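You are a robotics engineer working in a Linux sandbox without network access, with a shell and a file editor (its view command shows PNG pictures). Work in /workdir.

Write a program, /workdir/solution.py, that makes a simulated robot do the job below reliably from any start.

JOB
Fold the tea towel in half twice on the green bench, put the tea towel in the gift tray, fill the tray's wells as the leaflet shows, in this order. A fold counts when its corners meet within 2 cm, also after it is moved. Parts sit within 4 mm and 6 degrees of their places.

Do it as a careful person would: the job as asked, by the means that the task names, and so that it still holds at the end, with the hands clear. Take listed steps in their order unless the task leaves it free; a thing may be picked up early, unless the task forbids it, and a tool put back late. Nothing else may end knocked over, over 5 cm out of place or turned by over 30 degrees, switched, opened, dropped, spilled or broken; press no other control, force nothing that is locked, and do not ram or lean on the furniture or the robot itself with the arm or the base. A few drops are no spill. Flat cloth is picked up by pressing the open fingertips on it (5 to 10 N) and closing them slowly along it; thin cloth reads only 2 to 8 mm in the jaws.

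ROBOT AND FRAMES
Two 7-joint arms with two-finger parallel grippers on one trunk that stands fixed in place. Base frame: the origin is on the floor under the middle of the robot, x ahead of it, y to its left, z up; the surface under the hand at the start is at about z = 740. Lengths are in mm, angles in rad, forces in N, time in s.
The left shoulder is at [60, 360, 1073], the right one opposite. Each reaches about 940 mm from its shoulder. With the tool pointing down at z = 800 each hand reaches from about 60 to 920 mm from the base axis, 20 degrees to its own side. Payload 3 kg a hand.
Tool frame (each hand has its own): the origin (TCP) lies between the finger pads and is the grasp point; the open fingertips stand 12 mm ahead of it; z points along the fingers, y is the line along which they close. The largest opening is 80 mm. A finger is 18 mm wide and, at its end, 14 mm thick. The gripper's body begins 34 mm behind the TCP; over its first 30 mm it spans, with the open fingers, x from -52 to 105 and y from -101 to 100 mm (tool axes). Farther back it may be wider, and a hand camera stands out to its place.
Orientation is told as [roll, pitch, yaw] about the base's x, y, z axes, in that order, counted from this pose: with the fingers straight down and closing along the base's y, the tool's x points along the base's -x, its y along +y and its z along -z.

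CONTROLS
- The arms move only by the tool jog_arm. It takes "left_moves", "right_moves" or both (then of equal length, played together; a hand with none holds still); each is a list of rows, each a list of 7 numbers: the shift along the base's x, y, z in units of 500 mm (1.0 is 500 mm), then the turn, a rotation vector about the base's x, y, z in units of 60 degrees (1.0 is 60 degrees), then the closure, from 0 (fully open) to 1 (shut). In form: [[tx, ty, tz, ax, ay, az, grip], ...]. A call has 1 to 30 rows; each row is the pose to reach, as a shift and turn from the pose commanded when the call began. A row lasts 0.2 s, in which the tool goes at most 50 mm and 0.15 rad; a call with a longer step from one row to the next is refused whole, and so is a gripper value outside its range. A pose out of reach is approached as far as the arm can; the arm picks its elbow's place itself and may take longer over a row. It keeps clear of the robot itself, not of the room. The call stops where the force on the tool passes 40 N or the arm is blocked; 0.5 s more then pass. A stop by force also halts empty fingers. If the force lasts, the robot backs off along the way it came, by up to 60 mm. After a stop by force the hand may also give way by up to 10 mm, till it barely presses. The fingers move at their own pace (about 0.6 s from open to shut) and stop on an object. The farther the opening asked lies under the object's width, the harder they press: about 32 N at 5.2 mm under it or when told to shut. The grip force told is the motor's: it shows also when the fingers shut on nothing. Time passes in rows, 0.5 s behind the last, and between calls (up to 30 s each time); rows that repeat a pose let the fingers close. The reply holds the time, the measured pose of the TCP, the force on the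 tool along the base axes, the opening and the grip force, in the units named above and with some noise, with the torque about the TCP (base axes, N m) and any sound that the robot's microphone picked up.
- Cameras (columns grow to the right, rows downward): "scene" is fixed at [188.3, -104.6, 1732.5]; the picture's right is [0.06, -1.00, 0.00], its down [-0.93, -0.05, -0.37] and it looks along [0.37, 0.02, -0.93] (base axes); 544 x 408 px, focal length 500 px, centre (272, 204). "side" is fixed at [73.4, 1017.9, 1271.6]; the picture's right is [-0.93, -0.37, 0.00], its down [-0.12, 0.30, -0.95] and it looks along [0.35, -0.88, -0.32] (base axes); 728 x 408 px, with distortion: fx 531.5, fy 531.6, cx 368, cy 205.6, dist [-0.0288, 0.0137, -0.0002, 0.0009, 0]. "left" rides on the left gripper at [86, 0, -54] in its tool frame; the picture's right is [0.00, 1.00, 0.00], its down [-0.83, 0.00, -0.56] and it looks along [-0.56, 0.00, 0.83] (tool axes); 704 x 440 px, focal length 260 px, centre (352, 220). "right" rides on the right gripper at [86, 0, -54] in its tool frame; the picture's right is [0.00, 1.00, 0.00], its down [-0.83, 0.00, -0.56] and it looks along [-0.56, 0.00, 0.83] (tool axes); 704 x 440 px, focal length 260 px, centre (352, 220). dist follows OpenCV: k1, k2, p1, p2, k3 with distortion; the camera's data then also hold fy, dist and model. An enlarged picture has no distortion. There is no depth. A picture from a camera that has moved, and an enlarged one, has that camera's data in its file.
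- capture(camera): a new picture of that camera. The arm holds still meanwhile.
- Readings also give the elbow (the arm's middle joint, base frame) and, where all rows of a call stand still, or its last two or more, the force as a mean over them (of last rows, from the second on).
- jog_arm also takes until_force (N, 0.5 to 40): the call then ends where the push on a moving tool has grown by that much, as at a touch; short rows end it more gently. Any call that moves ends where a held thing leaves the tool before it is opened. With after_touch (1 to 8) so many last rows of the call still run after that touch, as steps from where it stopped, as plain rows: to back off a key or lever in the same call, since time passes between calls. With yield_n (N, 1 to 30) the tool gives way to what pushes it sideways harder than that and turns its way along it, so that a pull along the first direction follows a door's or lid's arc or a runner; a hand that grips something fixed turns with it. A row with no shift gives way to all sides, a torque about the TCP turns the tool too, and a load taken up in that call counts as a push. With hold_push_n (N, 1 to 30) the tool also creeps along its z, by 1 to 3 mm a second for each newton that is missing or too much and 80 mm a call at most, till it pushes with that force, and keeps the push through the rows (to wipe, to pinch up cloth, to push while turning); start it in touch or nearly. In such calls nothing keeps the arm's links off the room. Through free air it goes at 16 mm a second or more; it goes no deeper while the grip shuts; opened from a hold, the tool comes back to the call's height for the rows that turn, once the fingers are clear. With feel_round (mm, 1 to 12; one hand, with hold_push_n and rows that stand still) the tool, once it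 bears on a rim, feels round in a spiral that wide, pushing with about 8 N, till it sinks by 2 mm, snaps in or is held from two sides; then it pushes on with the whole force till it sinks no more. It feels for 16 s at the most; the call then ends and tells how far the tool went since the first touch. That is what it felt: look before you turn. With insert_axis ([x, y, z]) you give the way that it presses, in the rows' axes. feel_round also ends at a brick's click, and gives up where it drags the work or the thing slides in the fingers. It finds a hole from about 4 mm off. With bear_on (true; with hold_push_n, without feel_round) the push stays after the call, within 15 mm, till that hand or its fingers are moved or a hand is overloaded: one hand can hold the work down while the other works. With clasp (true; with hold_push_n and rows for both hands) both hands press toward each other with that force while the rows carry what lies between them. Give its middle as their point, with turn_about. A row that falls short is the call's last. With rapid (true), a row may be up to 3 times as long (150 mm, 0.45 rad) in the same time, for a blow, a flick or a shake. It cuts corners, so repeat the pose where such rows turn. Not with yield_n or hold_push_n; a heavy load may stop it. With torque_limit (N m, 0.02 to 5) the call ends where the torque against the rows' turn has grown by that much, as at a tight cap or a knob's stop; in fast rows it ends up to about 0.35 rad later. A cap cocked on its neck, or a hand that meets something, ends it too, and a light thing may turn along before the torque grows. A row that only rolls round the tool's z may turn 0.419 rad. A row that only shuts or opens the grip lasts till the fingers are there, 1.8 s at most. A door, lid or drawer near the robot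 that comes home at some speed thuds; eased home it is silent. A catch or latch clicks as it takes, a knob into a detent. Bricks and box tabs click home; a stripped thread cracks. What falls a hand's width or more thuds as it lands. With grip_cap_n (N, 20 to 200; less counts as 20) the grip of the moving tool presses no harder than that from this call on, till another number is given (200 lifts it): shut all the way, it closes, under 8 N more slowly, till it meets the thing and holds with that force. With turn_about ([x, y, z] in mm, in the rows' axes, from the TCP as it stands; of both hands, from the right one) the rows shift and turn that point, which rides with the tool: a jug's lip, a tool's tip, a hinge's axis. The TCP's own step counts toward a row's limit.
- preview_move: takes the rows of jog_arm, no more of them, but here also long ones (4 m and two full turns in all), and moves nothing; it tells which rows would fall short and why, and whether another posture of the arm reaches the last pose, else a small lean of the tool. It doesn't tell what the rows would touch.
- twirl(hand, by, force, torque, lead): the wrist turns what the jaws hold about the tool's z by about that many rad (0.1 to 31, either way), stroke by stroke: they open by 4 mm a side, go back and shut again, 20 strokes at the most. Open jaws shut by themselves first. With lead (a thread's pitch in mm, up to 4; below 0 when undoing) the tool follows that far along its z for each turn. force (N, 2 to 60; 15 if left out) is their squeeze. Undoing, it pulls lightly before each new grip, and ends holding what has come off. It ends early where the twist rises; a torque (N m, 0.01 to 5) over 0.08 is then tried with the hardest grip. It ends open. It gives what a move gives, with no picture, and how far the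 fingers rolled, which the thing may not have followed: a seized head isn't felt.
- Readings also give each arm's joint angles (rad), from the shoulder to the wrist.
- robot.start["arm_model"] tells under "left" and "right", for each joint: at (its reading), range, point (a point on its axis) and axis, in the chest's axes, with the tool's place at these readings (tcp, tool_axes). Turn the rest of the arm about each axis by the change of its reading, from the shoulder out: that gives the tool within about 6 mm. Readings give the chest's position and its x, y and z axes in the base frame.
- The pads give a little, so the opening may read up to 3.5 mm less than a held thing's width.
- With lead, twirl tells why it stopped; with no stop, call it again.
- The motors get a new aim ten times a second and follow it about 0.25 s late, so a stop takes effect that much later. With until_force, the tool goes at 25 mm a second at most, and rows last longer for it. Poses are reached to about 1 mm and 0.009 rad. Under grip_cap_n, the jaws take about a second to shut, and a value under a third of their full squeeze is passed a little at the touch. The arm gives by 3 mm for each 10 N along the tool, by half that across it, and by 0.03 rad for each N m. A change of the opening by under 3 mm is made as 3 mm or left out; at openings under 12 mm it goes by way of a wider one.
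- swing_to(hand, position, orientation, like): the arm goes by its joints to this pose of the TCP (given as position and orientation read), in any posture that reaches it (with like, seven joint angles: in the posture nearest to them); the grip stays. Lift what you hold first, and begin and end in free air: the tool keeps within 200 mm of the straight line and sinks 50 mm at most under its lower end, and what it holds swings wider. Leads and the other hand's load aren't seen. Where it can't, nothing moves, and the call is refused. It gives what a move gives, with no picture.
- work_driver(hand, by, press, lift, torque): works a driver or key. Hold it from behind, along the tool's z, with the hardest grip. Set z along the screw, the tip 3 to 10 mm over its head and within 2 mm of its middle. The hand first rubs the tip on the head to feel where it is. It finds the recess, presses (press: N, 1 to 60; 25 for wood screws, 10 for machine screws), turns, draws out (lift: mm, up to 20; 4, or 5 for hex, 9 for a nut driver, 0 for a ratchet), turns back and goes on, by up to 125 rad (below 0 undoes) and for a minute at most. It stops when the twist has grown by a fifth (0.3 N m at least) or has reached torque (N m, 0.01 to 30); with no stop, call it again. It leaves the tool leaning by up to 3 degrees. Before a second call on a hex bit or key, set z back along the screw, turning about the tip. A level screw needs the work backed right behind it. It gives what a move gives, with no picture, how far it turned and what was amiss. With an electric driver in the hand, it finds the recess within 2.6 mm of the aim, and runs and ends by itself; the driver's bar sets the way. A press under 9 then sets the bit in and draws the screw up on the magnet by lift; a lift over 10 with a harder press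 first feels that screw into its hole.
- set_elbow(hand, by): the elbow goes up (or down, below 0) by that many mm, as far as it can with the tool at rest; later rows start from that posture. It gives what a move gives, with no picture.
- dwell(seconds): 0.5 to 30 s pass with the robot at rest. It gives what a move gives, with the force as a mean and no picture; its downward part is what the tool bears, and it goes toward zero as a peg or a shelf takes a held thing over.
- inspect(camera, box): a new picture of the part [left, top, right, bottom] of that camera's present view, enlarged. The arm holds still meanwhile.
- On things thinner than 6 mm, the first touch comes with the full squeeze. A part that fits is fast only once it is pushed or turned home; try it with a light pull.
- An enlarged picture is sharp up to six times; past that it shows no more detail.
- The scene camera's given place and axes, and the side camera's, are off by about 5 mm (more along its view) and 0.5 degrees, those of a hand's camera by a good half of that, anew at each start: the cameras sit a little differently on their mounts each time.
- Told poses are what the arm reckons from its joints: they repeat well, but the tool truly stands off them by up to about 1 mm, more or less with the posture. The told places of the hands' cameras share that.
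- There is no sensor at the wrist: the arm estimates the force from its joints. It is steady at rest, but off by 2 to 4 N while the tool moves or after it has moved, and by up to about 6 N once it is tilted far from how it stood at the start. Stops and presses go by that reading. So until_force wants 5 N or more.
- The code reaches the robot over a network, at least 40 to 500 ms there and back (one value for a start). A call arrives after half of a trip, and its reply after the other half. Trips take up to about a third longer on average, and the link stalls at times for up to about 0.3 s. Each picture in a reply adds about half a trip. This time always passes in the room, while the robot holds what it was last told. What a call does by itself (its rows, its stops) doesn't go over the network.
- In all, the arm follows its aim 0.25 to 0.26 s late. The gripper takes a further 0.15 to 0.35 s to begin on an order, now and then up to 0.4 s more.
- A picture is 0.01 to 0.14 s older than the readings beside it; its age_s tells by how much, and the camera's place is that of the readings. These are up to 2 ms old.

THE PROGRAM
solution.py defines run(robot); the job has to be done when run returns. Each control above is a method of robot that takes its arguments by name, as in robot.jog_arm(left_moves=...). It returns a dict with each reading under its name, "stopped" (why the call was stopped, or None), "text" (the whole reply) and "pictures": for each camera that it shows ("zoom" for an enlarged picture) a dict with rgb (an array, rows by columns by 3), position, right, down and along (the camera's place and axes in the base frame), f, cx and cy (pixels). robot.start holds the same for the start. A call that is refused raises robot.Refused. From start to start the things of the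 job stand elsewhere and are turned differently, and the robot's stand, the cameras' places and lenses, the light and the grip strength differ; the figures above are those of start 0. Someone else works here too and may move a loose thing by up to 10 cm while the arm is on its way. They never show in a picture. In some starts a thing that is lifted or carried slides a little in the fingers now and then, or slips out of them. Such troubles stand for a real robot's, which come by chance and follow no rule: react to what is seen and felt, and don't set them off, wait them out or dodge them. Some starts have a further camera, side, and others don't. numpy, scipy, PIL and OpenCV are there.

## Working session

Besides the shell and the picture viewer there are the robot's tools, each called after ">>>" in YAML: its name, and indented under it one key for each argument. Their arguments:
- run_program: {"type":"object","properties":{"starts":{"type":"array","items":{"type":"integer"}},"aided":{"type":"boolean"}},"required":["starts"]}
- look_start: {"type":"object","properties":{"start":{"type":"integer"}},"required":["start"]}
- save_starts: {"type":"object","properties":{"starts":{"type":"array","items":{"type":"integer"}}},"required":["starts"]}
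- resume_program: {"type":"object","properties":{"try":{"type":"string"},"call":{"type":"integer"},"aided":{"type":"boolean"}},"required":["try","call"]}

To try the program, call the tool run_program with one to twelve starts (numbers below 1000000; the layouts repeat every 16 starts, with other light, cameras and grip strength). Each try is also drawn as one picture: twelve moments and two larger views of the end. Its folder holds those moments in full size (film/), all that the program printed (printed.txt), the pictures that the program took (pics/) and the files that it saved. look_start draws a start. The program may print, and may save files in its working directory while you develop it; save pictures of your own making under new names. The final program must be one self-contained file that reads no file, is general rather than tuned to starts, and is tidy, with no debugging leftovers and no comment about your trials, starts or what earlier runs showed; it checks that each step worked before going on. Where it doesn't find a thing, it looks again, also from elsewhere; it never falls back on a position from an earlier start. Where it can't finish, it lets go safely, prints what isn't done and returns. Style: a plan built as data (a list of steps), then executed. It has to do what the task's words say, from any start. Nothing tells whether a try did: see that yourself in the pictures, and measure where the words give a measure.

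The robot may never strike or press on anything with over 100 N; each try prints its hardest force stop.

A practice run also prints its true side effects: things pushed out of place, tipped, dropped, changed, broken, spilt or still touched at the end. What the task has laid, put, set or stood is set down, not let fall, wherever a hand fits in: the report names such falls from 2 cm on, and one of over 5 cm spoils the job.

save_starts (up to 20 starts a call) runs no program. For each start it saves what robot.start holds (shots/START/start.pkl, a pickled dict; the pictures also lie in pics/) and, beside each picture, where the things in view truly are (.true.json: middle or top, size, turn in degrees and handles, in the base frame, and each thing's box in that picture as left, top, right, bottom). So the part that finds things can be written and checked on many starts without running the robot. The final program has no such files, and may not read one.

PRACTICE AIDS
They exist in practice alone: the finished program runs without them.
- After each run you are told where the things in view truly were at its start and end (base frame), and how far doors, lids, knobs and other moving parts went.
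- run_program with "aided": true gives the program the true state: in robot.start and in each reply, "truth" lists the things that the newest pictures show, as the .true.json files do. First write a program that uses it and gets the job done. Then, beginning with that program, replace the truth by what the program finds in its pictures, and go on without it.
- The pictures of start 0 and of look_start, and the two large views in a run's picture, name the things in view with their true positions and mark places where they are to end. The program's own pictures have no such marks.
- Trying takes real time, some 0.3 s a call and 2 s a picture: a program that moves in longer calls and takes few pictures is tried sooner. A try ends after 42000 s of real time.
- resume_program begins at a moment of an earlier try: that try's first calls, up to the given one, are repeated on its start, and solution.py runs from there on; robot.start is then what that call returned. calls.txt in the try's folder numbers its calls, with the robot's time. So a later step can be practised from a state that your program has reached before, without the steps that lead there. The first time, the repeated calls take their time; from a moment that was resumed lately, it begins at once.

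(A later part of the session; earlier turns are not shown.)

```bash
cd /workdir; cat src/f_job.py
```

```text
# Where to pinch, the line along which the fingers close, their opening, the way in which
# the cloth leads from there to the other hand, and whether the fingertips stand on it.
Pinch = namedtuple('Pinch', 'spot closing opening lead on_cloth', defaults=[True])


class Towel:
    """Spreading and folding; the towel is always laid by drawing it along as it comes down."""

    def __init__(self, cell):
        self.cell, self.arms = cell, cell.arms
        self.lay_ends = {-1: cell.near + 67, 1: cell.near + 365}
        reach = SHOULDER['right'][1] + math.sqrt(835 ** 2 - (self.lay_ends[1] - SHOULDER['right'][0]) ** 2)
        self.right_y = np.clip(reach - 50, cell.left_edge - 690, cell.left_edge - 530)
        self.middle = vec(cell.near + 220, self.right_y + LONG / 2)

    # -- looking

    def outline(self, hand, step=2.0):
        cell = self.cell
        return Outline(TopView(cell.picture(hand), (cell.near - 20, cell.right_edge),
                               (cell.near + 560, cell.left_edge + 20), step=step))

    def overview(self, xy=None, height=420.0):
        """The outline from above, by the right hand's camera unless that hand holds the towel."""
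        cell = self.cell
        xy = self.middle if xy is None else xy
        if self.arms.opening['right'] == 0:
            cell.travel(left=cell.viewpoint('left', xy, height, ahead=0.45))
            return self.outline('left')
        cell.travel(left=cell.rest_pose('left'),
                    right=cell.viewpoint('right', (xy[0], min(xy[1], self.right_y + 130)), height, ahead=0.5))
        return self.outline('right', 1.5)

    def close_look(self, places, yaws):
        cell = self.cell
        cell.travel(**{hand: cell.viewpoint(hand, xy, 200, yaws[hand]) for hand, xy in places.items()})
        return {hand: self.outline(hand, 1.5) for hand in places}

    # -- the hands on the cloth

    def stance(self, hand, pinch, turn=0.0):
        """The pose for a pinch, leaning only about the line along which the fingers close."""
        out = pinch.spot - SHOULDER[hand]
        side = across(pinch.closing) * math.copysign(1, across(pinch.closing) @ out)
        lean = min(0.55, max(0.0, norm(out) - REACH) / 170 / max(0.2, side @ unit(out)))
        easy = easy_yaw(hand, pinch.spot)
        if lean > 0.22:
            yaw = nearest_turn(angle_of(-side), easy)
        else:
            yaw = nearest_turn(angle_of(side), easy - turn / 2, math.pi)
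        return pose(pinch.spot, TOUCH + 5, yaw, side * lean)

    def press(self, strokes, push=7.0, settle=3):
        """With the fingertips pressed down, takes each hand through its shifts and openings."""
        rows = {}
        for hand, stroke in strokes.items():
            start = self.arms.aim[hand]
            rows[hand] = [(start, self.arms.opening[hand])] * settle
            rows[hand] += [(shifted(start, *shift), opening) for shift, opening in stroke]
        return self.arms.jog(rows, hold_push_n=push)

    def pinch(self, pinches, rise=0.0, slack=0.0):
        """Pinches the cloth up; tells for each hand the yaw that has it leading inwards."""
        stances, yaws = {}, {}
        for hand, pinch in pinches.items():
            turn = nearest_turn(angle_of(-OUTWARDS[hand]) - angle_of(pinch.lead), 0)
            stances[hand] = shifted(self.stance(hand, pinch, turn), dz=rise if pinch.on_cloth else 0)
            easy = easy_yaw(hand, self.middle + OUTWARDS[hand] * LONG / 2)
            yaws[hand] = np.clip(stances[hand][3] + turn, easy - WRIST_TRAVEL + 0.5, easy + WRIST_TRAVEL - 0.5)
            self.arms.opening[hand] = pinch.opening
        self.cell.travel(**stances)
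        strokes = {hand: [(pinch.lead * slack * shift, pinch.opening * part)
                          for shift, part in [(0.33, 1), (0.67, 1), (1, 1), (1, 0.5), (1, 0)][0 if slack else 3:]]
                   for hand, pinch in pinches.items() if pinch.on_cloth}
        if strokes:
            self.press(strokes, settle=3 + round(rise / 3))
        for hand in pinches.keys() - strokes.keys():
            self.arms.move(step=2, **{hand: shifted(stances[hand], dz=-3.7)})
            self.arms.set_jaws(0, hand)
        if not all(1.5 < self.arms.width(hand) < 20 for hand in pinches):
            raise Trouble('the towel is not between the fingers')
        return yaws

    def check_hold(self, *hands):
        for hand in hands:
            if self.arms.width(hand) < 0.6:
                raise Trouble(f'the towel has slipped out of the {hand} hand')

    def lift(self, starts):
        rises = {}
        for hand, start in starts.items():
            here = self.arms.aim[hand]
            rises[hand] = airborne(hand, here[:2], (here[2] + start[2]) / 2, here[3])
        self.arms.go(step=40, rest=2, within=25, **{hand: [rises[hand], starts[hand]] for hand in starts})
        self.check_hold(*starts)

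    def path(self, hand, end, way, length, drag):
        """The poses that lay hanging cloth of this length behind the hand."""
        profile = [(length + drag, length + 20), (length, length - 30), (length / 2, length / 2 - 18),
                   (35, 24), (0, 9)]
        return [airborne(hand, end[:2] - way * back, TOUCH + high, end[3]) for back, high in profile]

    def lay(self, ends, way, length, drag=70.0):
        """Lifts the towel clear and lays it, moving along way, until the hands are at ends."""
        paths = {hand: self.path(hand, end, way, length, drag) for hand, end in ends.items()}
        self.lift({hand: path[0] for hand, path in paths.items()})
        self.arms.go(step=30, **{hand: path[1:] for hand, path in paths.items()})
        self.check_hold(*ends)

    def stretch_and_lay(self, yaws, way, inset, longest):
        """Pulls the hanging towel taut between the hands and lays it across the bench."""
        arms = self.arms
        span = np.clip(norm(arms.aim['left'][:2] - arms.aim['right'][:2]) - 15, 300, longest - 15)
        ends = {'right': pose((self.lay_ends[way], self.right_y + inset), 0, yaws['right']),
                'left': pose((self.lay_ends[way], self.right_y + inset + span), 0, yaws['left'])}
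        self.lift({hand: self.path(hand, end, vec(way, 0), SHORT - 20, 50)[0] for hand, end in ends.items()})
        arms.move(step=10, options={'until_force': 5.5}, left=shifted(arms.aim['left'], dy=longest - span))
        self.check_hold(*HANDS)
        taut = arms.aim['left'][1] - arms.aim['right'][1]
        ends['left'][1] = ends['right'][1] + 0.96 * taut
        arms.go(step=30, **{hand: self.path(hand, end, vec(way, 0), SHORT - 20, 50) for hand, end in ends.items()})
        self.check_hold(*HANDS)
        return taut

    def let_go(self, *hands):
        """Opens just above the bench and rises."""
        arms = self.arms
        hands = [hand for hand in hands if arms.opening[hand] < 80]
        if hands:
            arms.move(**{hand: at_height(arms.aim[hand], max(arms.aim[hand][2], TOUCH + 7)) for hand in hands})
            arms.set_jaws(80, *hands)
            arms.move(**{hand: shifted(arms.aim[hand], dz=50) for hand in hands})

    def smooth_out(self, slide):
        """Both hands press down, open their pleats and stroke them out to the sides."""
        away = unit(self.arms.aim['left'][:2] - self.arms.aim['right'][:2])
        self.press({hand: [(side * away * s, 40.0) for s in np.linspace(0, slide, 7)]
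                    for hand, side in zip(HANDS, (1, -1))}, push=5.0)
        self.arms.move(**{hand: shifted(self.arms.aim[hand], dz=50) for hand in HANDS})
        self.arms.opening.update(left=80.0, right=80.0)

    # -- spreading

    def take_tips(self, tips, rise=0.0):
        """Gathers each tip from both sides, after a close look at it."""
        looks = {hand: nearest_turn(angle_of(inwards), easy_yaw(hand, tip), math.pi)
                 for hand, (tip, inwards) in tips.items()}
        outlines = self.close_look({hand: tip + 15 * inwards for hand, (tip, inwards) in tips.items()}, looks)
        pinches = {}
        for hand, (tip, inwards) in tips.items():
            tip, inwards = outlines[hand].tip(-inwards, tip, 45)
            spot, half = outlines[hand].cross_section(tip + 40 * inwards, across(inwards))
            if half >= 28:
                pinches[hand] = Pinch(spot, across(inwards), np.clip(2 * half - 22, 42, 80), inwards)
            else:
                pinches[hand] = Pinch(spot - 10 * inwards, across(inwards), 79.0, inwards, False)
        return self.pinch(pinches, rise)

    def take_hem(self, corners, gather=False, inset=42):
        """Pinches a straight edge near both of its ends."""
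        along = unit(corners['left'][0] - corners['right'][0])
        normal = across(along) * math.copysign(1, across(along) @ corners['left'][1])
        looks = {hand: nearest_turn(angle_of(normal), easy_yaw(hand, tip), math.pi)
                 for hand, (tip, _) in corners.items()}
        outlines = self.close_look({hand: tip + 40 * inwards for hand, (tip, inwards) in corners.items()}, looks)
        pinches = {}
        for hand, (tip, inwards) in corners.items():
            lead = along * (1 if hand == 'right' else -1)
            tip, inwards = outlines[hand].tip(-inwards, tip, 45)
            if gather:
                spot, half = outlines[hand].cross_section(tip + 36 * inwards, across(inwards))
                pinches[hand] = Pinch(spot, across(inwards), 44.0, lead)
            else:
                spot = outlines[hand].room_for_fingers(tip + inset * lead + 20 * normal, lead, 44)
                pinches[hand] = Pinch(spot, lead, 44.0, lead)
        return self.pinch(pinches, slack=0.0 if gather else 22.0)

    def draw_diagonal(self, tip, rise):
        """Hung from one tip, the towel ends in the opposite corner; it is stretched between the two."""
        yaws = self.take_tips({'left': tip}, rise)
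        end = pose((self.middle[0], self.right_y + 490), 0, yaws['left'])
        self.lay({'left': end}, vec(0, 1), 490, 40)
        self.cell.travel(right=self.cell.viewpoint('right', end[:2] - vec(0, 420), 300, 0.8))
        yaws.update(self.take_tips({'right': self.outline('right').tip(vec(0, -1))}))
        return self.stretch_and_lay(yaws, -1, 0, 510)

    def upper_corner(self, outline):
        """Of the corners that the diagonal lay shows, the one whose stripes run on over the middle."""
        corners = [outline.tip(unit(vec(1, 0) + 0.5 * OUTWARDS[hand])) for hand in HANDS]
        upper = outline.weave(vec(self.lay_ends[-1] + 95, (corners[0][0][1] + corners[1][0][1]) / 2))
        unlike = [abs(nearest_turn(outline.weave(tip + 55 * inwards) - upper, 0, math.pi / 2))
                  for tip, inwards in corners]
        return corners[int(np.argmin([max(u, 0.14) - 1e-4 * c[0][0] for u, c in zip(unlike, corners)]))]

    def turn_open(self, outline, corner):
        """Turns the upper corner over like a page and lays the towel from its long edge."""
        if corner[0][1] > self.right_y + 240:
            tips, yaws = {'left': corner}, {'right': self.arms.aim['right'][3]}
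            far_end = self.arms.aim['right'][:2] - vec(0, 35)
        else:
            tips, yaws = {'right': corner, 'left': outline.tip(vec(0, 1))}, {}
            far_end = tips['left'][0]
            self.let_go('right')
        if norm(far_end - corner[0]) < 395:
            return None
        yaws.update(self.take_tips(tips))
        return self.stretch_and_lay(yaws, 1, 20, 420)

    # -- folding

    def drape(self, ends, way, length, drag=60.0):
        """Lays the towel from a pleat and tips the pleat over as the fingers leave it."""
        arms = self.arms
        tipped = {hand: pose(end[:2], TOUCH + 17, end[3], -0.4 * way) for hand, end in ends.items()}
        paths = {hand: self.path(hand, end, way, length, drag)[:3] for hand, end in ends.items()}
        self.lift({hand: path[0] for hand, path in paths.items()})
        arms.go(step=30, **{hand: [*paths[hand][1:], shifted(tipped[hand], *(-50 * way), 20), tipped[hand]]
                            for hand in ends})
        self.check_hold(*ends)
        arms.set_jaws(40, *ends)
        arms.go(step=30, **{hand: [shifted(tipped[hand], *(40 * way), 5), pose(end[:2] + 50 * way, BENCH + 100, end[3])]
                            for hand, end in ends.items()})

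    def hems(self, hand):
        """How far the towel reaches to either side of a hand that stands on one of its ends."""
        here = self.arms.aim[hand]
        ahead, aside = np.arange(35.0, 65.0), np.arange(70.0, 185.0, 0.5)
        picture, reaches = self.cell.picture(hand), []
        for side in across(heading(here[3])), -across(heading(here[3])):
            xy = here[:2] + ahead[:, None, None] * heading(here[3]) + aside[:, None] * side
            _, green, _, seen = picture.sample(xy, BENCH + 1.5)
            reaches.append(np.median(aside[np.argmax(seen & (green > 0.105), axis=1)]))
        return np.array(reaches)

    def unpinch(self, openings):
        """Strokes the pleats flat again and rises."""
        self.press({hand: [(vec(0, 0), opening / 2), (vec(0, 0), opening + 6)] for hand, opening in openings.items()})
        self.arms.move(**{hand: shifted(self.arms.aim[hand], dz=50) for hand in openings})

    def fold_lengthwise(self, outline, inset=20):
        """Lifted by the ends of its middle line, the towel hangs in halves."""
        middle, axis, length, _ = outline.box()
        spots = {}
        for hand, out in zip(HANDS, (axis, -axis)):
            centre = np.mean(outline.edges(middle + out * (length / 2 - 45), across(axis)), axis=0)
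            spots[hand] = outline.edges(centre, out)[1] - inset * out
        line = spots['left'] - spots['right']
        stances = {hand: pose(spots[hand], TOUCH + 5, angle_of(side * line)) for hand, side in zip(HANDS, (-1, 1))}
        self.cell.travel(opening=40, **stances)
        before = {hand: self.hems(hand) for hand in HANDS}
        self.press({hand: [(vec(0, 0), 20), (vec(0, 0), 0)] for hand in HANDS})
        drawn = np.array([before[hand] - self.hems(hand) for hand in HANDS])
        print(before, drawn)
        if drawn.min() < 8 or drawn.max() > 27 or np.ptp(drawn, axis=1).max() > 9:
            self.unpinch({hand: 40 for hand in HANDS})
            raise Trouble('the pleats for the first fold are lopsided')
        right = vec(self.cell.near + 130, self.right_y + 20)
        self.drape({'right': pose(right, 0, math.pi / 2), 'left': pose(right + vec(0, norm(line)), 0, -math.pi / 2)},
                   vec(-1, 0), SHORT / 2)

    def fold_across(self, outline):
        """Lifted by its middle, the strip hangs in halves; it is laid with its fold nearest."""
        middle, axis, _, _ = outline.box()
        spot = np.mean(outline.edges(middle, axis, 70), axis=0)
        spot = np.mean(outline.edges(spot, across(axis), 60), axis=0)
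        self.cell.travel(right=self.cell.rest_pose('right'))
        self.pinch({'left': Pinch(spot, axis, 72.0, axis)})
        end = vec(max(self.cell.near + 100, 390), self.right_y + 90)
        yaw = self.arms.aim['left'][3] + math.pi / 2 - angle_of(axis)
        yaw += math.copysign(math.pi / 2, easy_yaw('left', end) - yaw)
        self.drape({'left': pose(end, 0, yaw)}, vec(-1, 0), LONG / 2)
```

```bash
cd /workdir; cat src/b_see.py src/d_cloth.py; cat exp/common.py exp/dbg.py; cat mk.sh two.sh show.sh
```

```text
# ---------------------------------------------------------------- pictures

class Picture:
    """A hand camera's picture, with colours measured against the bench's green."""

    def __init__(self, data, opening=80.0, cast=None, mount=np.zeros(6)):
        self.told = np.array([data[key] for key in ('position', 'right', 'down', 'along')], float)
        self.remount(mount)
        self.f, self.centre = float(data['f']), vec(data['cx'], data['cy'])
        self.rgb = np.asarray(data['rgb'])[..., :3]
        red, green, blue = np.log(cv2.GaussianBlur(self.rgb.astype(np.float32), (0, 0), 0.7) + 5).T
        self.colours = np.stack([(red + green + blue) / 3, green - (red + blue) / 2, blue - red]).T.copy()
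        bench = (np.abs(self.colours[..., 1] - 0.21) < 0.08) & (np.abs(self.colours[..., 2] + 0.05) < 0.25)
        if cast is None or bench.mean() > 0.15:
            cast = np.median(self.colours[bench], axis=0) - vec(0, 0.21, 0) if bench.any() else vec(4.6, 0, 0)
        self.cast = cast
        self.colours -= cast.astype(np.float32)
        rows, columns = np.indices(self.rgb.shape[:2])
        side, low = np.abs(columns - self.centre[0]) / self.f, (rows - self.centre[1]) / self.f
        fingers = (low > 0.27) & (side > opening / 200 - 0.04) & (side < opening / 200 + 0.8 * low)
        self.clear = (~fingers & (low < 0.78)).astype(np.float32)

    def remount(self, mount):
        """Corrects the camera's told place by a shift and a turn in its own axes."""
        self.position = self.told[0] + mount[:3] @ self.told[1:]
        self.axes = Rotation.from_rotvec(mount[3:]).as_matrix() @ self.told[1:]

    def pixels(self, points):
        seen = (np.asarray(points, float) - self.position) @ self.axes.T
        return self.centre + self.f * seen[..., :2] / np.maximum(seen[..., 2:], 1e-3)

    def on_level(self, pixels, z):
        rays = (np.asarray(pixels, float) - self.centre) / self.f @ self.axes[:2] + self.axes[2]
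        return (self.position + rays * (z - self.position[2]) / rays[..., 2:])[..., :2]

    def sample(self, xy, z):
        """Lightness, greenness, blueness and visibility at a 2-d array of places."""
        points = np.concatenate([xy, np.broadcast_to(z, xy.shape[:-1])[..., None]], axis=-1)
        at = np.clip(self.pixels(points) - 0.5, -9999, 9999).astype(np.float32)
        colours = cv2.remap(self.colours, at, None, cv2.INTER_LINEAR)
        return (*colours.transpose(2, 0, 1), cv2.remap(self.clear, at, None, cv2.INTER_LINEAR) > 0.99)


class TopView:
    """A picture redrawn as seen from straight above, on one level."""

    def __init__(self, picture, low, high, z=BENCH + 2, step=2.0):
        self.low, self.step = np.asarray(low, float), step
        self.xy = np.stack(np.meshgrid(np.arange(low[0], high[0], step),
                                       np.arange(low[1], high[1], step), indexing='ij'), axis=-1)
        self.light, self.green, self.blue, self.seen = picture.sample(self.xy, z)

    def disc(self, radius):
        size = 2 * max(1, round(radius / self.step)) + 1
        return cv2.getStructuringElement(cv2.MORPH_ELLIPSE, (size, size))

    def grow(self, mask, by):
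        change = cv2.dilate if by > 0 else cv2.erode
        return change(mask.astype(np.uint8), self.disc(abs(by))) > 0

    def at(self, layer, xy):
        index = np.round((np.asarray(xy) - self.low) / self.step).astype(int)
        index = np.clip(index, 0, np.array(layer.shape) - 1)
        return layer[index[..., 0], index[..., 1]]

    def bench(self):
        return self.seen & (np.abs(self.green - 0.21) < 0.09) & (np.abs(self.blue) < 0.2)

    def circles(self, radius):
        """How much of a circle's edge shows around each place: 1 for all the way round."""
        edges = sum((ndimage.sobel(layer, 0) + 1j * ndimage.sobel(layer, 1)) ** 2
                    for layer in (self.light, 2 * self.green, self.blue)) / (8 * self.step) ** 2
        edges *= self.seen / (np.abs(edges) + 0.02 ** 2)
        steps = np.arange(-round(radius / self.step) - 3, round(radius / self.step) + 4) * self.step
        offsets = steps[:, None] + 1j * steps
        ring = np.exp(-((np.abs(offsets) - radius) / self.step) ** 2)
        return signal.fftconvolve(edges, ring / ring.sum() * np.exp(-2j * np.angle(offsets)), 'same').real

    def share(self, mask, radius):
        """The part of a disc around each place that the mask covers."""
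        disc = self.disc(radius).astype(np.float32)
        return cv2.filter2D(mask.astype(np.float32), -1, disc / disc.sum())

    def towel(self):
        """The largest patch that is not green and is crossed by blue stripes."""
        plain = self.seen & (self.green < 0.105) & (self.blue > -0.4)
        white = ndimage.minimum_filter(np.where(plain, self.blue, 9), round(30 / self.step))
        stripes = plain & (self.blue > 0.06) & (self.blue > white + 0.14) & (white < 0.08)
        stripes = self.grow(self.grow(stripes, -1), 1)
        woven = self.grow(self.grow(stripes, 32), -8)
        patches, count = ndimage.label(self.grow(self.grow(plain & woven, -2), 2))
        if not count:
            return patches > 0
        best = np.argmax(ndimage.sum(stripes, patches, range(1, count + 1))) + 1
        return ndimage.binary_fill_holes(self.grow(self.grow(patches == best, 4), -4))


def find_bench(pictures):
    """The x of the bench's near edge and the y of its left and right edges."""
    views = [TopView(p, (100, -1000), (1000, 1000), BENCH, 4.0) for p in pictures]
    patches, count = ndimage.label(views[0].grow(np.any([v.bench() for v in views], axis=0), -4))
    if not count:
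        raise Trouble('the green bench is not in view')
    top = patches == np.argmax(np.bincount(patches.ravel())[1:]) + 1
    x, y = views[0].xy[:, 0, 0], views[0].xy[0, :, 1]
    near = np.median(x[top.argmax(axis=0)][top.any(axis=0)]) + 8
    front = top[(x > near + 20) & (x < near + 250)]
    return near, np.median(y[::-1][front[:, ::-1].argmax(axis=1)]) - 4, np.median(y[front.argmax(axis=1)]) + 2


def find_mount(sightings, z):
    """The camera's correction that makes all sightings (picture, pixel) of each mark agree."""
    def misfit(mount):
        gaps = [mount / np.repeat([8.0, 0.015], 3)]
        for mark in sightings:
            for picture, _ in mark:
                picture.remount(mount)
            places = np.array([picture.on_level(pixel, z) for picture, pixel in mark])
            gaps.append((places - places.mean(axis=0)).ravel())
        return np.concatenate(gaps)

    return optimize.least_squares(misfit, np.zeros(6), x_scale=np.repeat([1, 0.002], 3), loss='soft_l1').x


# ---------------------------------------------------------------- the towel's outline

LONG, SHORT = 450.0, 320.0      # the towel's sides
CHECK = 39.0                    # from stripe to stripe


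class Outline:
    """The towel's silhouette on the bench."""

    def __init__(self, view):
        self.view, self.mask = view, view.towel()
        self.points = view.xy[self.mask]
        if len(self.points) * view.step ** 2 < 1200:
            raise Trouble('the towel is not in view')
        self.area = len(self.points) * view.step ** 2
        self.depth = ndimage.distance_transform_edt(self.mask) * view.step
        self.middle = self.points.mean(axis=0)

    def thickest(self):
        score = self.depth[self.mask] - 0.3 * np.linalg.norm(self.points - self.middle, axis=1)
        return self.points[np.argmax(score)]

    def tip(self, outwards, around=None, within=90.0):
        """The sharp point that reaches farthest outwards, and the way into the cloth from it."""
        angle = 2 * math.pi * self.view.share(self.mask, 40)
        rim = self.mask & (self.depth < 1.5 * self.view.step)
        if around is not None:
            rim &= np.linalg.norm(self.view.xy - around, axis=-1) < within
        if rim.sum() < 10:
            raise Trouble('no corner of the towel is where it should lie')
        score = self.view.xy[rim] @ outwards - 70 * np.maximum(angle[rim], 1.2) - 25 * angle[rim]
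        tip = self.view.xy[rim][np.argmax(score)]
        close = self.points[np.linalg.norm(self.points - tip, axis=1) < 70]
        return tip, unit(close.mean(axis=0) - tip)

    def fill(self, tip, radius=45.0):
        """The angle that the cloth takes up around a tip."""
        close = np.linalg.norm(self.points - tip, axis=1) < radius
        return 2 * close.sum() * self.view.step ** 2 / radius ** 2

    def room_for_fingers(self, wish, closing, opening):
        """The place nearest to the wished one that has both fingertips on the cloth."""
        ends = (opening / 2 + 5) * closing
        margin = np.minimum(self.view.at(self.depth, self.points + ends),
                            self.view.at(self.depth, self.points - ends))
        cost = np.linalg.norm(self.points - wish, axis=1) + 6 * np.maximum(0, 11 - margin)
        return self.points[np.argmin(cost)]

    def cross_section(self, spot, direction):
        """The middle and half the width of the cloth along a line through spot."""
        steps = np.arange(70.0)
        runs = [np.argmin(np.append(self.view.at(self.mask, spot + side * steps[:, None] * direction), False))
                for side in (1, -1)]
        return spot + direction * np.clip((runs[0] - runs[1]) / 2, -15, 15), sum(runs) / 2

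    def edges(self, spot, direction, band=30.0):
        """The two places where a band through spot leaves the cloth, the one ahead last."""
        steps = np.arange(-LONG, LONG, 0.5)
        lines = spot + np.linspace(-band / 2, band / 2, 15)[:, None, None] * across(direction)
        inside = self.view.at(self.mask, lines + steps[:, None] * direction)
        return (spot + steps[inside.argmax(axis=1)].mean() * direction,
                spot + steps[::-1][inside[:, ::-1].argmax(axis=1)].mean() * direction)

    def weave(self, spot, radius=50.0):
        """The direction of the stripes around a spot, up to a quarter turn."""
        offsets = self.view.xy - spot
        weights = np.exp(-2 * (offsets ** 2).sum(axis=-1) / radius ** 2) * (self.depth > 4)
        close = weights > 0.02
        if close.sum() < 50:
            raise Trouble('the towel does not lie as expected')
        blue = weights[close] * (self.view.blue[close] - np.average(self.view.blue[close], weights=weights[close]))
        angles = np.arange(90) * math.pi / 90
        waves = np.exp(2j * math.pi / CHECK * offsets[close] @ [np.cos(angles), np.sin(angles)])
        return angles[np.argmax(np.abs(blue @ waves).reshape(2, 45).sum(axis=0))]

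    def straight(self, a, b, slack=14.0):
        """Whether the outline runs straight from a to b."""
        line = a + (b - a) * np.linspace(0.1, 0.9, 20)[:, None]
        inwards = across(unit(b - a))
        inwards *= math.copysign(slack, inwards @ (self.middle - a))
        return self.view.at(self.mask, line + inwards).all() and not self.view.at(self.mask, line - inwards).any()

    def box(self):
        """Middle, long axis (pointing left), length and width of the box around it."""
        middle, (a, b), degrees = cv2.minAreaRect(self.points.astype(np.float32))
        angle = math.radians(degrees) + (0 if a >= b else math.pi / 2)
        return vec(*middle), heading(nearest_turn(angle, math.pi / 2, math.pi)), max(a, b), min(a, b)
def harness(robot,quick=False):
    robot=Spy(robot); cell=Cell(robot)
    if quick: cell.near,cell.left_edge,cell.right_edge=330,590,-690; cell.mount['right']=vec(0.56693,-0.60155,0.94897,0.00672,0.00436,-0.00164)
    else: cell.survey()
    global print
    print=lambda *a:(robot.log.write(f'## #{robot.n} '+' '.join(str(x) for x in a).replace('\n','').replace('array','')+'\n'),robot.log.flush())
    np.set_printoptions(precision=1,suppress=True)
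    t=Towel(cell); A=cell.arms
    def note(tag,taut=0):
        c=robot.cor; d={h:np.linalg.norm(c-A.measured(h)[:3],axis=1) for h in HANDS}
        robot.log.write(f"## #{robot.n} {tag} {taut or 0:.0f} "+' '.join(f"{h[0]} c{d[h].argmin()} {np.sort(d[h])[:2].astype(int)} w{A.width(h)}" for h in HANDS)+f" open {robot.open}\n")
    def flat():
        c=robot.cor; i=np.argsort(c[:,0]); n=c[i[:2]][np.argsort(c[i[:2],1])]; f=c[i[2:]][np.argsort(c[i[2:],1])]; d=lambda a,b:norm((a-b)[:2])
        return f"open {robot.open} near {450-d(*n):.0f} far {450-d(*f):.0f} R {320-d(n[0],f[0]):.0f} L {320-d(n[1],f[1]):.0f} skew {d(n[0],f[1])-d(n[1],f[0]):.0f} z{(np.r_[n[:,2],f[:,2]]-741).astype(int)}"
    def look(xy=None,say=True):
        o=t.overview(xy); m,ax,L,W=o.box()
        if say: robot.log.write(f"##    look #{robot.n} box {L:.0f} {W:.0f} area {o.area/1440:.0f} {flat()}\n")
        return o
    return robot,cell,t,A,note,look,flat
def gaps(robot,tag):
    c=robot.cor; d=np.linalg.norm(c[:,None]-c[None],axis=-1)
    robot.log.write(f"## #{robot.n} {tag} gaps "+' '.join(f'{i}{j}:{d[i,j]:.0f}' for i in range(4) for j in range(i+1,4))+f" z{(c[:,2]-740).astype(int)} xy {c[:,:2].astype(int).tolist()}\n"); robot.log.flush()
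def prepare(robot,cell,t):
    K=Packer(cell); R=K.survey(); K.calibrate(R.tray)
    for _ in range(5):
        way=[p for p in R.parts if p.xy[0]<cell.near+440 and p.xy[1]>t.right_y-140]
        if not way: break
        K.set_aside(R,max(way,key=lambda p:(p.kind.height,p.xy[1]))); R=K.survey()
    return K,R
def tryPinch(robot,t,hand,spot,closing,w,push,rows,tag,undo=True):
    A=t.arms; st=t.stance(hand,Pinch(spot,closing,w,closing)); A.opening[hand]=w; t.cell.travel(**{hand:st})
    t.press({hand:[(vec(0,0),w*(1-(i+1)/rows)) for i in range(rows)]},push=push)
    w1=A.width(hand); z=A.measured(hand)[2]
    gaps(robot,f'{tag} w{w} push{push} rows{rows} -> {w1} z{z:.1f} top {robot.T["tea towel"][0]["top_z"]}')
    if undo:
        t.press({hand:[(vec(0,0),w*(i+1)/4) for i in range(4)]},push=push,settle=2); A.move(**{hand:shifted(A.aim[hand],dz=50)})
def vgaps(robot,tag):
    c=robot.cor; d=np.linalg.norm(c[:,None]-c[None],axis=-1)
    robot.log.write(f"## #{robot.n} {tag} max {d.max():.0f} at {c.mean(0).round().tolist()} rel {(c-c.mean(0)).round().astype(int).tolist()} top {robot.T['tea towel'][0]['top_z']}\n"); robot.log.flush()
def spy_press(robot,t):
    pr=t.press; A=t.arms
    def press(strokes,**k):
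        c=robot.cor.copy(); t0=A.reading['time']; r=pr(strokes,**k); print('press',[A.width(h) for h in strokes],round(A.reading['time']-t0,1),'s moved',(robot.cor-c).astype(int).tolist(),'top',robot.T['tea towel'][0]['top_z']); return r
    t.press=press
    def rel(h,tag): c=robot.cor; print(tag,f'w{A.width(h)} max {np.linalg.norm(c[:,None]-c[None],axis=-1).max():.0f}',(c-A.measured(h)[:3]).round().astype(int).tolist(),'top',robot.T['tea towel'][0]['top_z'])
    return rel

import traceback
class Spy:
    """development only: logs every call"""
    def __init__(s,robot):
        s.r=robot; s.start=robot.start; s.n=0; s.log=open('log.txt','w'); s.cor=None; s.T={}; s.note(robot.start,'start')
    def note(s,l,name):
        f=lambda v:'['+' '.join(f'{x:.0f}' for x in v)+']'
        st=[x.name for x in traceback.extract_stack()[4:-2] if x.name not in('jog','move','go','call','run','picture','<lambda>')]
        t=f"{s.n} {name} {'>'.join(st[-3:])}"
        if 'time' in l: t+=f" t={l['time']:.0f} {l['stopped'] or ''}"+''.join(f" | {h[0]} {f(l[h+'_position'])} F{f(l[h+'_ft_force'])} w{l[h+'_width']}" for h in ('left','right'))
        if 'out of reach' in l.get('text',''): t+=' REACH '+' '.join(x for x in l['text'].split('\n') if 'out of reach' in x)[:200]
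        tt={}
        for th in l.get('truth',[]) or []:
            tt.setdefault(th['name'],[]).append(th)
            if th['name']=='tea towel':
                c=np.array(th['own_corners'])
                if s.cor is None or np.abs(c-s.cor).max()>1: t+='\n      '+' '.join(f(x) for x in c)+f" open {th['lies_open']} top {th['top_z']}"
                s.cor=c; s.open=th['lies_open']
        s.T.update(tt)
        s.log.write(t+'\n'); s.log.flush()
    def __getattr__(s,name):
        def call(**k):
            s.n+=1; l=getattr(s.r,name)(**k); s.note(l,name); return l
        return call
    def say(s,tag):
        c=s.cor
        t=f"#{s.n} {tag} open {s.open} z{c[:,2].astype(int)-740} sides {[round(norm(c[i]-c[(i+1)%4])) for i in range(4)]} diag {round(norm(c[0]-c[2]))} {round(norm(c[1]-c[3]))}"
        print(t); s.log.write(t+'\n'); s.log.flush()
#!/bin/bash
cd /workdir; cat src/[a-y]_*.py exp/dbg.py exp/common.py exp/$1.py > solution.py; python -m pyflakes solution.py 2>/dev/null || python -m py_compile solution.py; date
#!/bin/bash
# two.sh cols scale runs...
cd /workdir; c=$1; s=$2; shift 2; date; a=""
for r in "$@"; do d=$(basename $(ls -d runs/${r}_start* | head -1)); echo == $d; grep '^##' runs/$d/log.txt | cut -c4-200; l=$(grep -E "^[0-9]+ (inspect)" runs/$d/log.txt | cut -d' ' -f1 | paste -sd,); [ -n "$l" ] && a="$a $d:$l"; done
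[ -n "$a" ] && python raw.py $c $s $a
#!/bin/bash
# show.sh run cols scale [kinds]
cd /workdir; grep -E "^[0-9]+ (${4:-capture|inspect})" runs/$1/log.txt | cut -d' ' -f1 | paste -sd, > /tmp/c; python raw.py $2 $3 $1:$(cat /tmp/c)
```

```bash
cd /workdir; cat src/c_parts.py src/h_pack.py; cat exp/t4.py exp/p1.py exp/g2.py
```

```text
# ---------------------------------------------------------------- the parts and the tray

# A part is known by its round top: that circle's radius, its height and its colour.
Kind = namedtuple('Kind', 'name radius height girth colour')
Part = namedtuple('Part', 'kind xy foot')

FLASK = Kind('pocket flask', 16.4, 159.0, 24.5,
             lambda v: (np.abs(v.green - 0.02) < 0.09) & (np.abs(v.blue) < 0.15) & (v.light > -0.3))
TIN = Kind('tea tin', 21.4, 68.7, 21.5, lambda v: (v.blue < -0.7) & (v.green > 0.17))
CUP = Kind('copper cup', 24.6, 61.0, 25.5, lambda v: (v.green < 0.13) & (v.blue < 0.15))

# The leaflet: with the wells on the right they hold, from the far end, these parts.
LEAFLET = (FLASK, TIN, CUP, CUP)
WELL_RADII = (24.7, 21.1, 22.0, 22.0)
WELL_PITCH = 68.0
TRAY_FLOOR, WELL_RIM, TRAY_RIM = BENCH + 4, BENCH + 25, BENCH + 35


def find_circle(picture, near, z, radius, colour=None, within=12.0):
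    """The middle of a level circle that lies close to a place, or None."""
    view = TopView(picture, near - radius - within - 8, near + radius + within + 8, z, 0.7)
    score = view.circles(radius) * (np.linalg.norm(view.xy - near, axis=-1) < within)
    peak = np.maximum(score - 0.8 * score.max(), 0)
    if score.max() < 0.42:
        return None
    middle = view.low + view.step * vec(*ndimage.center_of_mass(peak))
    if colour and colour(view)[np.linalg.norm(view.xy - middle, axis=-1) < radius - 4].mean() < 0.6:
        return None
    return middle


def find_parts(pictures, low, high, tray):
    """The upright parts whose tops show at the same place in two pictures."""
    parts = []
    for kind in dict.fromkeys(LEAFLET):
        views = [TopView(picture, low, high, BENCH + 2 + kind.height) for picture in pictures]
        scores = [v.circles(kind.radius) * v.share(v.seen & kind.colour(v), kind.radius - 4) for v in views]
        agreed = np.sort([ndimage.maximum_filter(score, 3) for score in scores], axis=0)[-2]
        total = np.sum(scores, axis=0)
        for _ in range(LEAFLET.count(kind)):
            if agreed.max() > 0.36:
                best = np.unravel_index(np.argmax(total * (agreed > 0.9 * agreed.max())), total.shape)
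                xy = views[0].xy[best]
                parts.append(Part(kind, xy, TRAY_FLOOR if tray.covers(xy) else BENCH))
                agreed[np.linalg.norm(views[0].xy - xy, axis=-1) < 45] = 0
    return parts


class Tray:
    """The gift tray, found by its teal strip of wells."""

    def __init__(self, pictures, low, high):
        views = [TopView(picture, low, high, WELL_RIM) for picture in pictures]
        view = views[0]
        teal = sum(v.seen & (np.abs(v.blue - 0.35) < 0.15) & (np.abs(v.green - 0.17) < 0.08) for v in views)
        patches, count = ndimage.label(view.grow(teal >= 2, 6))
        strip = (teal >= 2) & (patches == 1 + np.argmax(np.bincount(patches.ravel(), minlength=2)[1:]))
        if not count or strip.sum() < 500:
            raise Trouble('the gift tray is not in view')
        middle, sides, degrees = cv2.minAreaRect(view.xy[strip].astype(np.float32))
        if not (255 < max(sides) < 290 and 55 < min(sides) < 95):
            raise Trouble('the gift tray is not wholly in view')
        self.strip = vec(*middle)
        self.along = heading(math.radians(degrees) + (0 if sides[0] > sides[1] else math.pi / 2))
        green = np.any([v.bench() for v in views], axis=0)
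        beside = self.strip + np.linspace(-90, 90, 10)[:, None] * self.along
        if view.at(green, beside + 110 * across(self.along)).sum() > view.at(green, beside - 110 * across(self.along)).sum():
            self.along = -self.along
        self.wells = [self.strip + (1.5 - i) * WELL_PITCH * self.along for i in range(len(LEAFLET))]
        self.compartment = self.strip + 139 * across(self.along)

    def covers(self, xy, margin=0.0):
        offsets = xy - self.strip
        return ((np.abs(offsets @ self.along) < 140 + margin)
                & (np.abs(offsets @ across(self.along) - 102) < 143 + margin))

    def holds(self, part, well, within=12.0):
        return part.kind is LEAFLET[well] and norm(part.xy - self.wells[well]) < within


class Relief:
    """How high the things on the bench stand, for keeping the hand off them."""

    def __init__(self, pictures, low, high, tray, parts):
        views = [TopView(picture, low, high, BENCH, 4.0) for picture in pictures]
        self.view = view = views[0]
        self.tray, self.parts = tray, parts
        known = tray.covers(view.xy, 12) | np.any([v.bench() for v in views], axis=0)
        for part in parts:
            known |= np.linalg.norm(view.xy - part.xy, axis=-1) < 60
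        towel = view.grow(np.any([v.towel() for v in views], axis=0), 8) & ~known
        other = view.grow(view.grow(view.grow(~known & ~towel, -8), 40), -32)
        sloping = np.minimum(260, 10 + 2.2 * view.step * ndimage.distance_transform_edt(other))
        self.fixed = BENCH + np.maximum(other * sloping, 60 * towel)
        self.fixed[tray.covers(view.xy, 3)] = TRAY_RIM

    def without(self, taken):
        """The heights with one part taken away; they fall off steeply beside each thing."""
        heights = self.fixed
        for part in self.parts:
            if part is not taken:
                gap = np.linalg.norm(self.view.xy - part.xy, axis=-1) - part.kind.girth - 3
                heights = np.maximum(heights, part.foot + part.kind.height - 8 * np.maximum(gap, 0))
        return heights


def grid(xs, ys, zs):
    return np.array(np.meshgrid(xs, ys, zs)).reshape(3, -1).T


class Packer:
    """Moves the parts with the right hand, low over the bench and clear of their neighbours."""

    HAND = 'right'
    BITE = 10.0         # how far under a part's top the TCP holds it
    PLAY = 22.0         # how much wider than the top the jaws come down
    BODY = np.vstack([grid(np.linspace(-52, 40, 11), np.linspace(-101, 101, 21), [-34, -70]),
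                      grid(np.linspace(45, 105, 7), np.linspace(-30, 30, 7), [-34, -70]),
                      grid(np.linspace(-55, 55, 7), np.linspace(-55, 55, 7), [-110])])

    def __init__(self, cell):
        self.cell, self.arms = cell, cell.arms

    # -- looking

    def survey(self):
        """Looks down from one place after another until the tray and all parts are found."""
        cell = self.cell
        low, high = vec(cell.near + 4, cell.right_edge + 8), vec(cell.near + 700, cell.left_edge - 8)
        self.arms.opening[self.HAND] = 80.0
        cell.travel(left=cell.rest_pose('left'))
        pictures, relief = [], None
        for ahead, aside in [(130, 170), (130, 390), (340, 610), (340, 390), (340, 170), (130, 610),
                             (130, 800), (300, 800), (240, 500), (240, 280), (240, 60), (420, 280)]:
            view = airborne(self.HAND, (cell.near + ahead, cell.right_edge + aside), 1100, math.pi)
            view[4] = max(view[4], 0.4)
            if within_reach(self.HAND, view):
                cell.travel(right=view)
                pictures.append(cell.picture(self.HAND))
            if len(pictures) >= 5:
                tray = Tray(pictures, low, high)
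                relief = Relief(pictures, low, high, tray, find_parts(pictures, low, high, tray))
                if len(relief.parts) == len(LEAFLET):
                    break
        return relief

    def calibrate(self, tray):
        """Looks at the wells from four sides to learn how the camera sits on its mount."""
        cell = self.cell
        sightings = [[] for _ in tray.wells]
        for turn, height in (2.2, 380), (0.9, 260), (-0.9, 380), (-2.2, 260):
            yaw = easy_yaw(self.HAND, tray.strip) + turn
            cell.travel(right=cell.viewpoint(self.HAND, tray.strip, height, yaw, 0.4))
            picture = cell.picture(self.HAND)
            for mark, well, radius in zip(sightings, tray.wells, WELL_RADII):
                seen = find_circle(picture, well, WELL_RIM, radius, within=15)
                if seen is not None:
                    mark.append((picture, picture.pixels([*seen, WELL_RIM])))
        if sum(map(len, sightings)) < 11:
            raise Trouble('the wells do not show from all sides')
        cell.mount[self.HAND] = find_mount([mark for mark in sightings if mark], WELL_RIM)

    def pinpoint(self, near, z, radius, yaw, floor, colour=None):
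        """The middle of a circle, seen from close above it."""
        self.cell.travel(right=airborne(self.HAND, near, max(z + 90, floor), yaw))
        middle = find_circle(self.cell.picture(self.HAND), near, z, radius, colour)
        if middle is None:
            raise Trouble('something is no longer where it was seen')
        return middle

    # -- room for the hand

    def holding(self, kind, xy, foot, yaw, tilt):
        """The pose that holds a part standing on this level; it leans about the jaws' own line."""
        return pose(xy, foot + kind.height - self.BITE, yaw, tilt * heading(yaw))

    def clearance(self, relief, heights, kind, p):
        inner = kind.radius + self.PLAY / 2
        fingers = np.vstack([grid([-9, 9], [inner, inner + 7, inner + 14], [12]), grid([-9, 9], [inner + 26], [-10])])
        points = p[:3] + np.vstack([self.BODY, fingers, fingers * [1, -1, 1]]) @ tool_axes(p).T
        return np.min(points[:, 2] - relief.view.at(heights, points[:, :2]))

    def best_hold(self, relief, heights, kind, xy, foot, tilt, wish):
        """The pose with the most room around it, turned as little as may be from a wished yaw."""
        options = []
        for yaw in easy_yaw(self.HAND, xy) + np.linspace(-2.4, 2.4, 33):
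            p = self.holding(kind, xy, foot, yaw, tilt)
            if within_reach(self.HAND, p) and within_reach(self.HAND, shifted(p, dz=80)):
                options.append((min(self.clearance(relief, heights, kind, p), 16) - 0.6 * abs(yaw - wish), p))
        return max(options, key=lambda option: option[0], default=(-math.inf, None))

    def choose_holds(self, relief, part, xy, foot):
        """The poses for taking a part and for setting it down, or None where there is no room."""
        heights, options = relief.without(part), []
        for tilt in 0, 0.2, -0.2, 0.3, 0.4, -0.4, 0.5, 0.6, -0.6, -0.75:
            room, place = self.best_hold(relief, heights, part.kind, xy, foot, tilt, 0.0)
            if place is not None:
                room_there, pick = self.best_hold(relief, heights, part.kind, part.xy, part.foot, tilt, place[3])
                options.append((min(room, room_there), min(room, room_there) - 3 * abs(tilt), pick, place))
        room, _, pick, place = max(options, key=lambda option: option[1], default=(0, 0, None, None))
        return (pick, place) if room > 3 else None

    def low_way(self, relief, part, pick, place):
        """From above one pose to above the other, round tall things and low over the rest."""
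        heights, tilt = relief.without(part), pick[4:] @ heading(pick[3])
        rim = np.array([(part.kind.girth + 10) * heading(angle) for angle in np.arange(12) * math.pi / 6])
        options = []
        for lane in [], [place[1] + 150], [place[1] - 150]:
            corners = np.array([pick[:2], *[(x, y) for y in lane for x in (pick[0], place[0])], place[:2]])
            gone = np.cumsum([0, *np.linalg.norm(np.diff(corners, axis=0), axis=1) + 1])
            way, lifts = [], []
            for s in np.linspace(0, 1, 4 + round(max(gone[-1] / 20, abs(place[3] - pick[3]) / 0.08))):
                xy = vec(*[np.interp(s * gone[-1], gone, values) for values in corners.T])
                way.append(self.holding(part.kind, xy, BENCH, np.interp(s, [0.15, 0.8], [pick[3], place[3]]), tilt))
                lifts.append(max(relief.view.at(heights, xy + rim).max() - BENCH + 16,
                                 10 - self.clearance(relief, heights, part.kind, way[-1])))
            way = [shifted(p, dz=lift) for p, lift in zip(way, ndimage.maximum_filter1d(lifts, 5))]
            options.append((max(lifts) + gone[-1] / 10 + 100 * sum(not within_reach(self.HAND, p) for p in way), way))
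        return min(options, key=lambda option: option[0])[1]

    # -- the hand on the parts

    def check_hold(self, kind):
        if abs(self.arms.width(self.HAND) - 2 * kind.radius) > 6:
            raise Trouble(f'the {kind.name} is not between the fingers')

    def bring(self, relief, part, pick, place):
        """Takes a part and brings it to just above its place."""
        arms, kind = self.arms, part.kind
        floor = max(p.foot + p.kind.height for p in relief.parts if norm(p.xy - part.xy) < 170) + 25
        arms.opening[self.HAND] = 2 * kind.radius + self.PLAY
        pick[:2] = self.pinpoint(part.xy, part.foot + kind.height, kind.radius, pick[3], floor, kind.colour)
        arms.go(right=[at_height(pick, arms.aim[self.HAND][2]), shifted(pick, dz=self.BITE + 22)])
        if arms.move(step=5, options={'until_force': 10}, right=pick):
            raise Trouble(f'the hand met something at the {kind.name}')
        arms.set_jaws(0, self.HAND)
        self.check_hold(kind)
        arms.go(step=30, right=self.low_way(relief, part, pick, place), rest=1)
        self.check_hold(kind)

    def lower(self, place):
        """Goes down until the part bears on something; tells how far above its place that is."""
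        for force in 6, 10:
            self.arms.move(step=4, options={'until_force': force}, right=shifted(place, dz=-5))
            short = self.arms.measured(self.HAND)[2] - place[2]
            if short < 3:
                break
        return short

    def release(self, kind):
        arms = self.arms
        arms.set_jaws(2 * kind.radius + self.PLAY, self.HAND)
        arms.move(step=30, right=shifted(arms.aim[self.HAND], dz=70))

    def set_aside(self, relief, part):
        """Stands a part on the free strip to the right of the tray."""
        cell = self.cell
        spots = grid(np.arange(cell.near + 70, cell.near + 450, 20), cell.right_edge + vec(80, 110), [0])[:, :2]
        room = ndimage.distance_transform_edt(relief.without(part) < BENCH + 5) * relief.view.step
        spots = [xy for xy in spots if 340 < norm(xy - SHOULDER[self.HAND]) < 700]
        for xy in sorted(spots, key=lambda xy: 0.02 * abs(xy[0] - cell.near - 330) - min(relief.view.at(room, xy), 105))[:6]:
            holds = self.choose_holds(relief, part, xy, BENCH)
            if holds:
                self.bring(relief, part, *holds)
                self.lower(holds[1])
                return self.release(part.kind)
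        raise Trouble(f'there is no room to take the {part.kind.name}')

    def seat(self, relief, part, well, holds):
        """Brings a part to its well and feels it in."""
        arms, (pick, place) = self.arms, holds
        place[:2] = self.pinpoint(relief.tray.wells[well], WELL_RIM, WELL_RADII[well], place[3], 940)
        self.bring(relief, part, pick, place)
        short = self.lower(place)
        if short > 3:
            arms.jog({self.HAND: [(arms.aim[self.HAND], 0)] * 3}, hold_push_n=12, feel_round=4, insert_axis=[0, 0, -1])
        self.release(part.kind)
def run(robot):
    robot,cell,t,A,note,look,flat=harness(robot)
    def best(o):
        tips=[o.tip(heading(a)) for a in np.arange(0,2*math.pi,math.pi/6)]
        return max(tips,key=lambda t:norm(t[0]-o.middle)-70*o.fill(t[0]))
    o=look((cell.near+200,cell.left_edge-420),False); tip=best(o); k0=int(robot.start['left_position'][0]*10); passes=0
    for i in range(4):
        try:
            taut=t.draw_diagonal(tip,6 if i==0 else 0); note('draw',taut); t.let_go('left'); o=look(say=False)
            tip=t.upper_corner(o)
            if taut<470: t.let_go(*HANDS); continue
            taut=t.turn_open(o,tip); note(f'open',taut); t.let_go(*HANDS)
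            if taut is None: continue
            way=1
            while passes<3:
                o=look()
                tips={h:o.tip(unit(vec(-way,0)+0.8*OUTWARDS[h])) for h in HANDS}
                a,b=tips['left'][0],tips['right'][0]
                if not(o.area>0.72*144000 and 405<norm(a-b)<475): break
                way=-way; passes+=1; v=k0%2
                yaws=t.take_hem(tips,gather=v==1)
                note(f'hem v{v} way {way}',t.stretch_and_lay(yaws,way,[62,30][v],[345,420][v])); t.smooth_out([45,25][v])
            else:
                look(); return
            tip=min(tips.values(),key=lambda t:abs(o.fill(t[0])-1.57))
        except Trouble as e:
            note('TROUBLE '+str(e))
            held=[h for h in HANDS if A.opening[h]<5 and A.width(h)>0.6 and A.aim[h][2]>800]
            if held:
                other='left' if held[0]=='right' else 'right'
                t.let_go(other); cell.travel(**{other:cell.rest_pose(other)})
                t.lay({held[0]:pose(t.middle+OUTWARDS[held[0]]*150,0,A.aim[held[0]][3])},OUTWARDS[held[0]],400,0)
            t.let_go(*HANDS); o=look(); tip=best(o)
def run(robot):
    robot=Spy(robot); cell=Cell(robot); A=cell.arms; cell.survey(); t=Towel(cell); K=Packer(cell)
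    say=lambda s:(robot.log.write(f'## #{robot.n} {s}\n'),robot.log.flush())
    def errs(R):
        say('survey '+' '.join(f"{p.kind.name[-3:]}{min((p.xy-x['centre'][:2] for x in robot.T[p.kind.name]),key=norm).round()}" for p in R.parts)+f" tray {(R.tray.compartment-[x for x in robot.T['gift tray'] if 'top' in x][0]['top'][:2]).round()}")
    R=K.survey(); errs(R); K.calibrate(R.tray); say(f"mount {cell.mount['right'].round(4).tolist()}")
    pp=K.pinpoint
    def pin(near,z,*a,**k):
        m=pp(near,z,*a,**k); tt=[x for x in robot.T['gift tray'] if 'top' in x][0]['top']
        c=[vec(*x['centre'][:2]) for n in(FLASK,TIN,CUP) for x in robot.T[n.name]] if z!=WELL_RIM else [vec(tt[0]+102-68*i,tt[1]-139) for i in range(4)]
        say(f"  pin z{z:.0f} err {min((m-q for q in c),key=norm).round(1)}"); return m
    K.pinpoint=pin
    ch=K.choose_holds
    def choose(R,part,xy,foot):
        h=ch(R,part,xy,foot); say(f"  holds {part.kind.name} "+('None' if h is None else f"{h[0].round(2).tolist()} {h[1].round(2).tolist()}")); return h
    K.choose_holds=choose
    lo=K.lower
    def lower(p):
        s=lo(p); say(f"  lower short {s:.1f} w{A.width('right')}"); return s
    K.lower=lower
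    for _ in range(9):
        try:
            R=K.survey(); errs(R)
            way=[p for p in R.parts if p.xy[0]<cell.near+440 and p.xy[1]>t.right_y-140]
            if way: K.set_aside(R,max(way,key=lambda p:(p.kind.height,p.xy[1]))); continue
            todo=[w for w in range(4) if not any(R.tray.holds(p,w) for p in R.parts)]
            if not todo: say('DONE'); break
            w=todo[0]; part=[p for p in R.parts if p.kind is LEAFLET[w] and not any(R.tray.holds(p,i) for i in range(4))][0]
            h=K.choose_holds(R,part,R.tray.wells[w],TRAY_FLOOR)
            if h: K.seat(R,part,w,h)
            else: K.set_aside(R,part)
        except Trouble as e:
            say('TROUBLE '+str(e)); A.set_jaws(80,'right'); A.move(right=shifted(A.aim['right'],dz=100))
    for n in (FLASK,TIN,CUP): say(str([(x['centre'],x['tilt']) for x in robot.T[n.name]]))
def run(robot):
    robot,cell,t,A,note,look,flat=harness(robot,True)
    pr=t.press
    def press(strokes,**k):
        c=robot.cor.copy(); t0=A.reading['time']; r=pr(strokes,**k); print('press',[A.width(h) for h in strokes],round(A.reading['time']-t0,1),'s moved',(robot.cor-c).astype(int).tolist(),'top',robot.T['tea towel'][0]['top_z']); 
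        if A.reading['time']-t0>6: print(A.reading['text'][:200])
        return r
    t.press=press
    for inset in (20,28,14):
        o=look()
        try: t.fold_lengthwise(o,inset); break
        except Trouble as e: print(e)
    o=look(); gaps(robot,'fold1'); cell.travel(right=cell.rest_pose('right')); gaps(robot,'RESUME')
    for s,w,push,d in ((0,40,7,80),(96,40,10,80),(-96,44,7,80),(0,44,10,80),(48,40,7,30),(-48,48,5,80),(0,72,7,80)):
        c=robot.cor[:,:2]; a=c[np.argsort(c[:,1])]; R,L=a[:2].mean(0),a[2:].mean(0); ax=unit(L-R); spot=(R+L)/2+s*ax+across(ax)*(160-d)
        A.opening['left']=w; st=t.stance('left',Pinch(spot,ax,w,ax)); cell.travel(left=shifted(st,dz=1)); print('TEST',s,w,push,d)
        t.press({'left':[(vec(0,0),w/2),(vec(0,0),0)]},push=push); robot.capture(camera='left')
        t.unpinch({'left':w})
    gaps(robot,'end')
```

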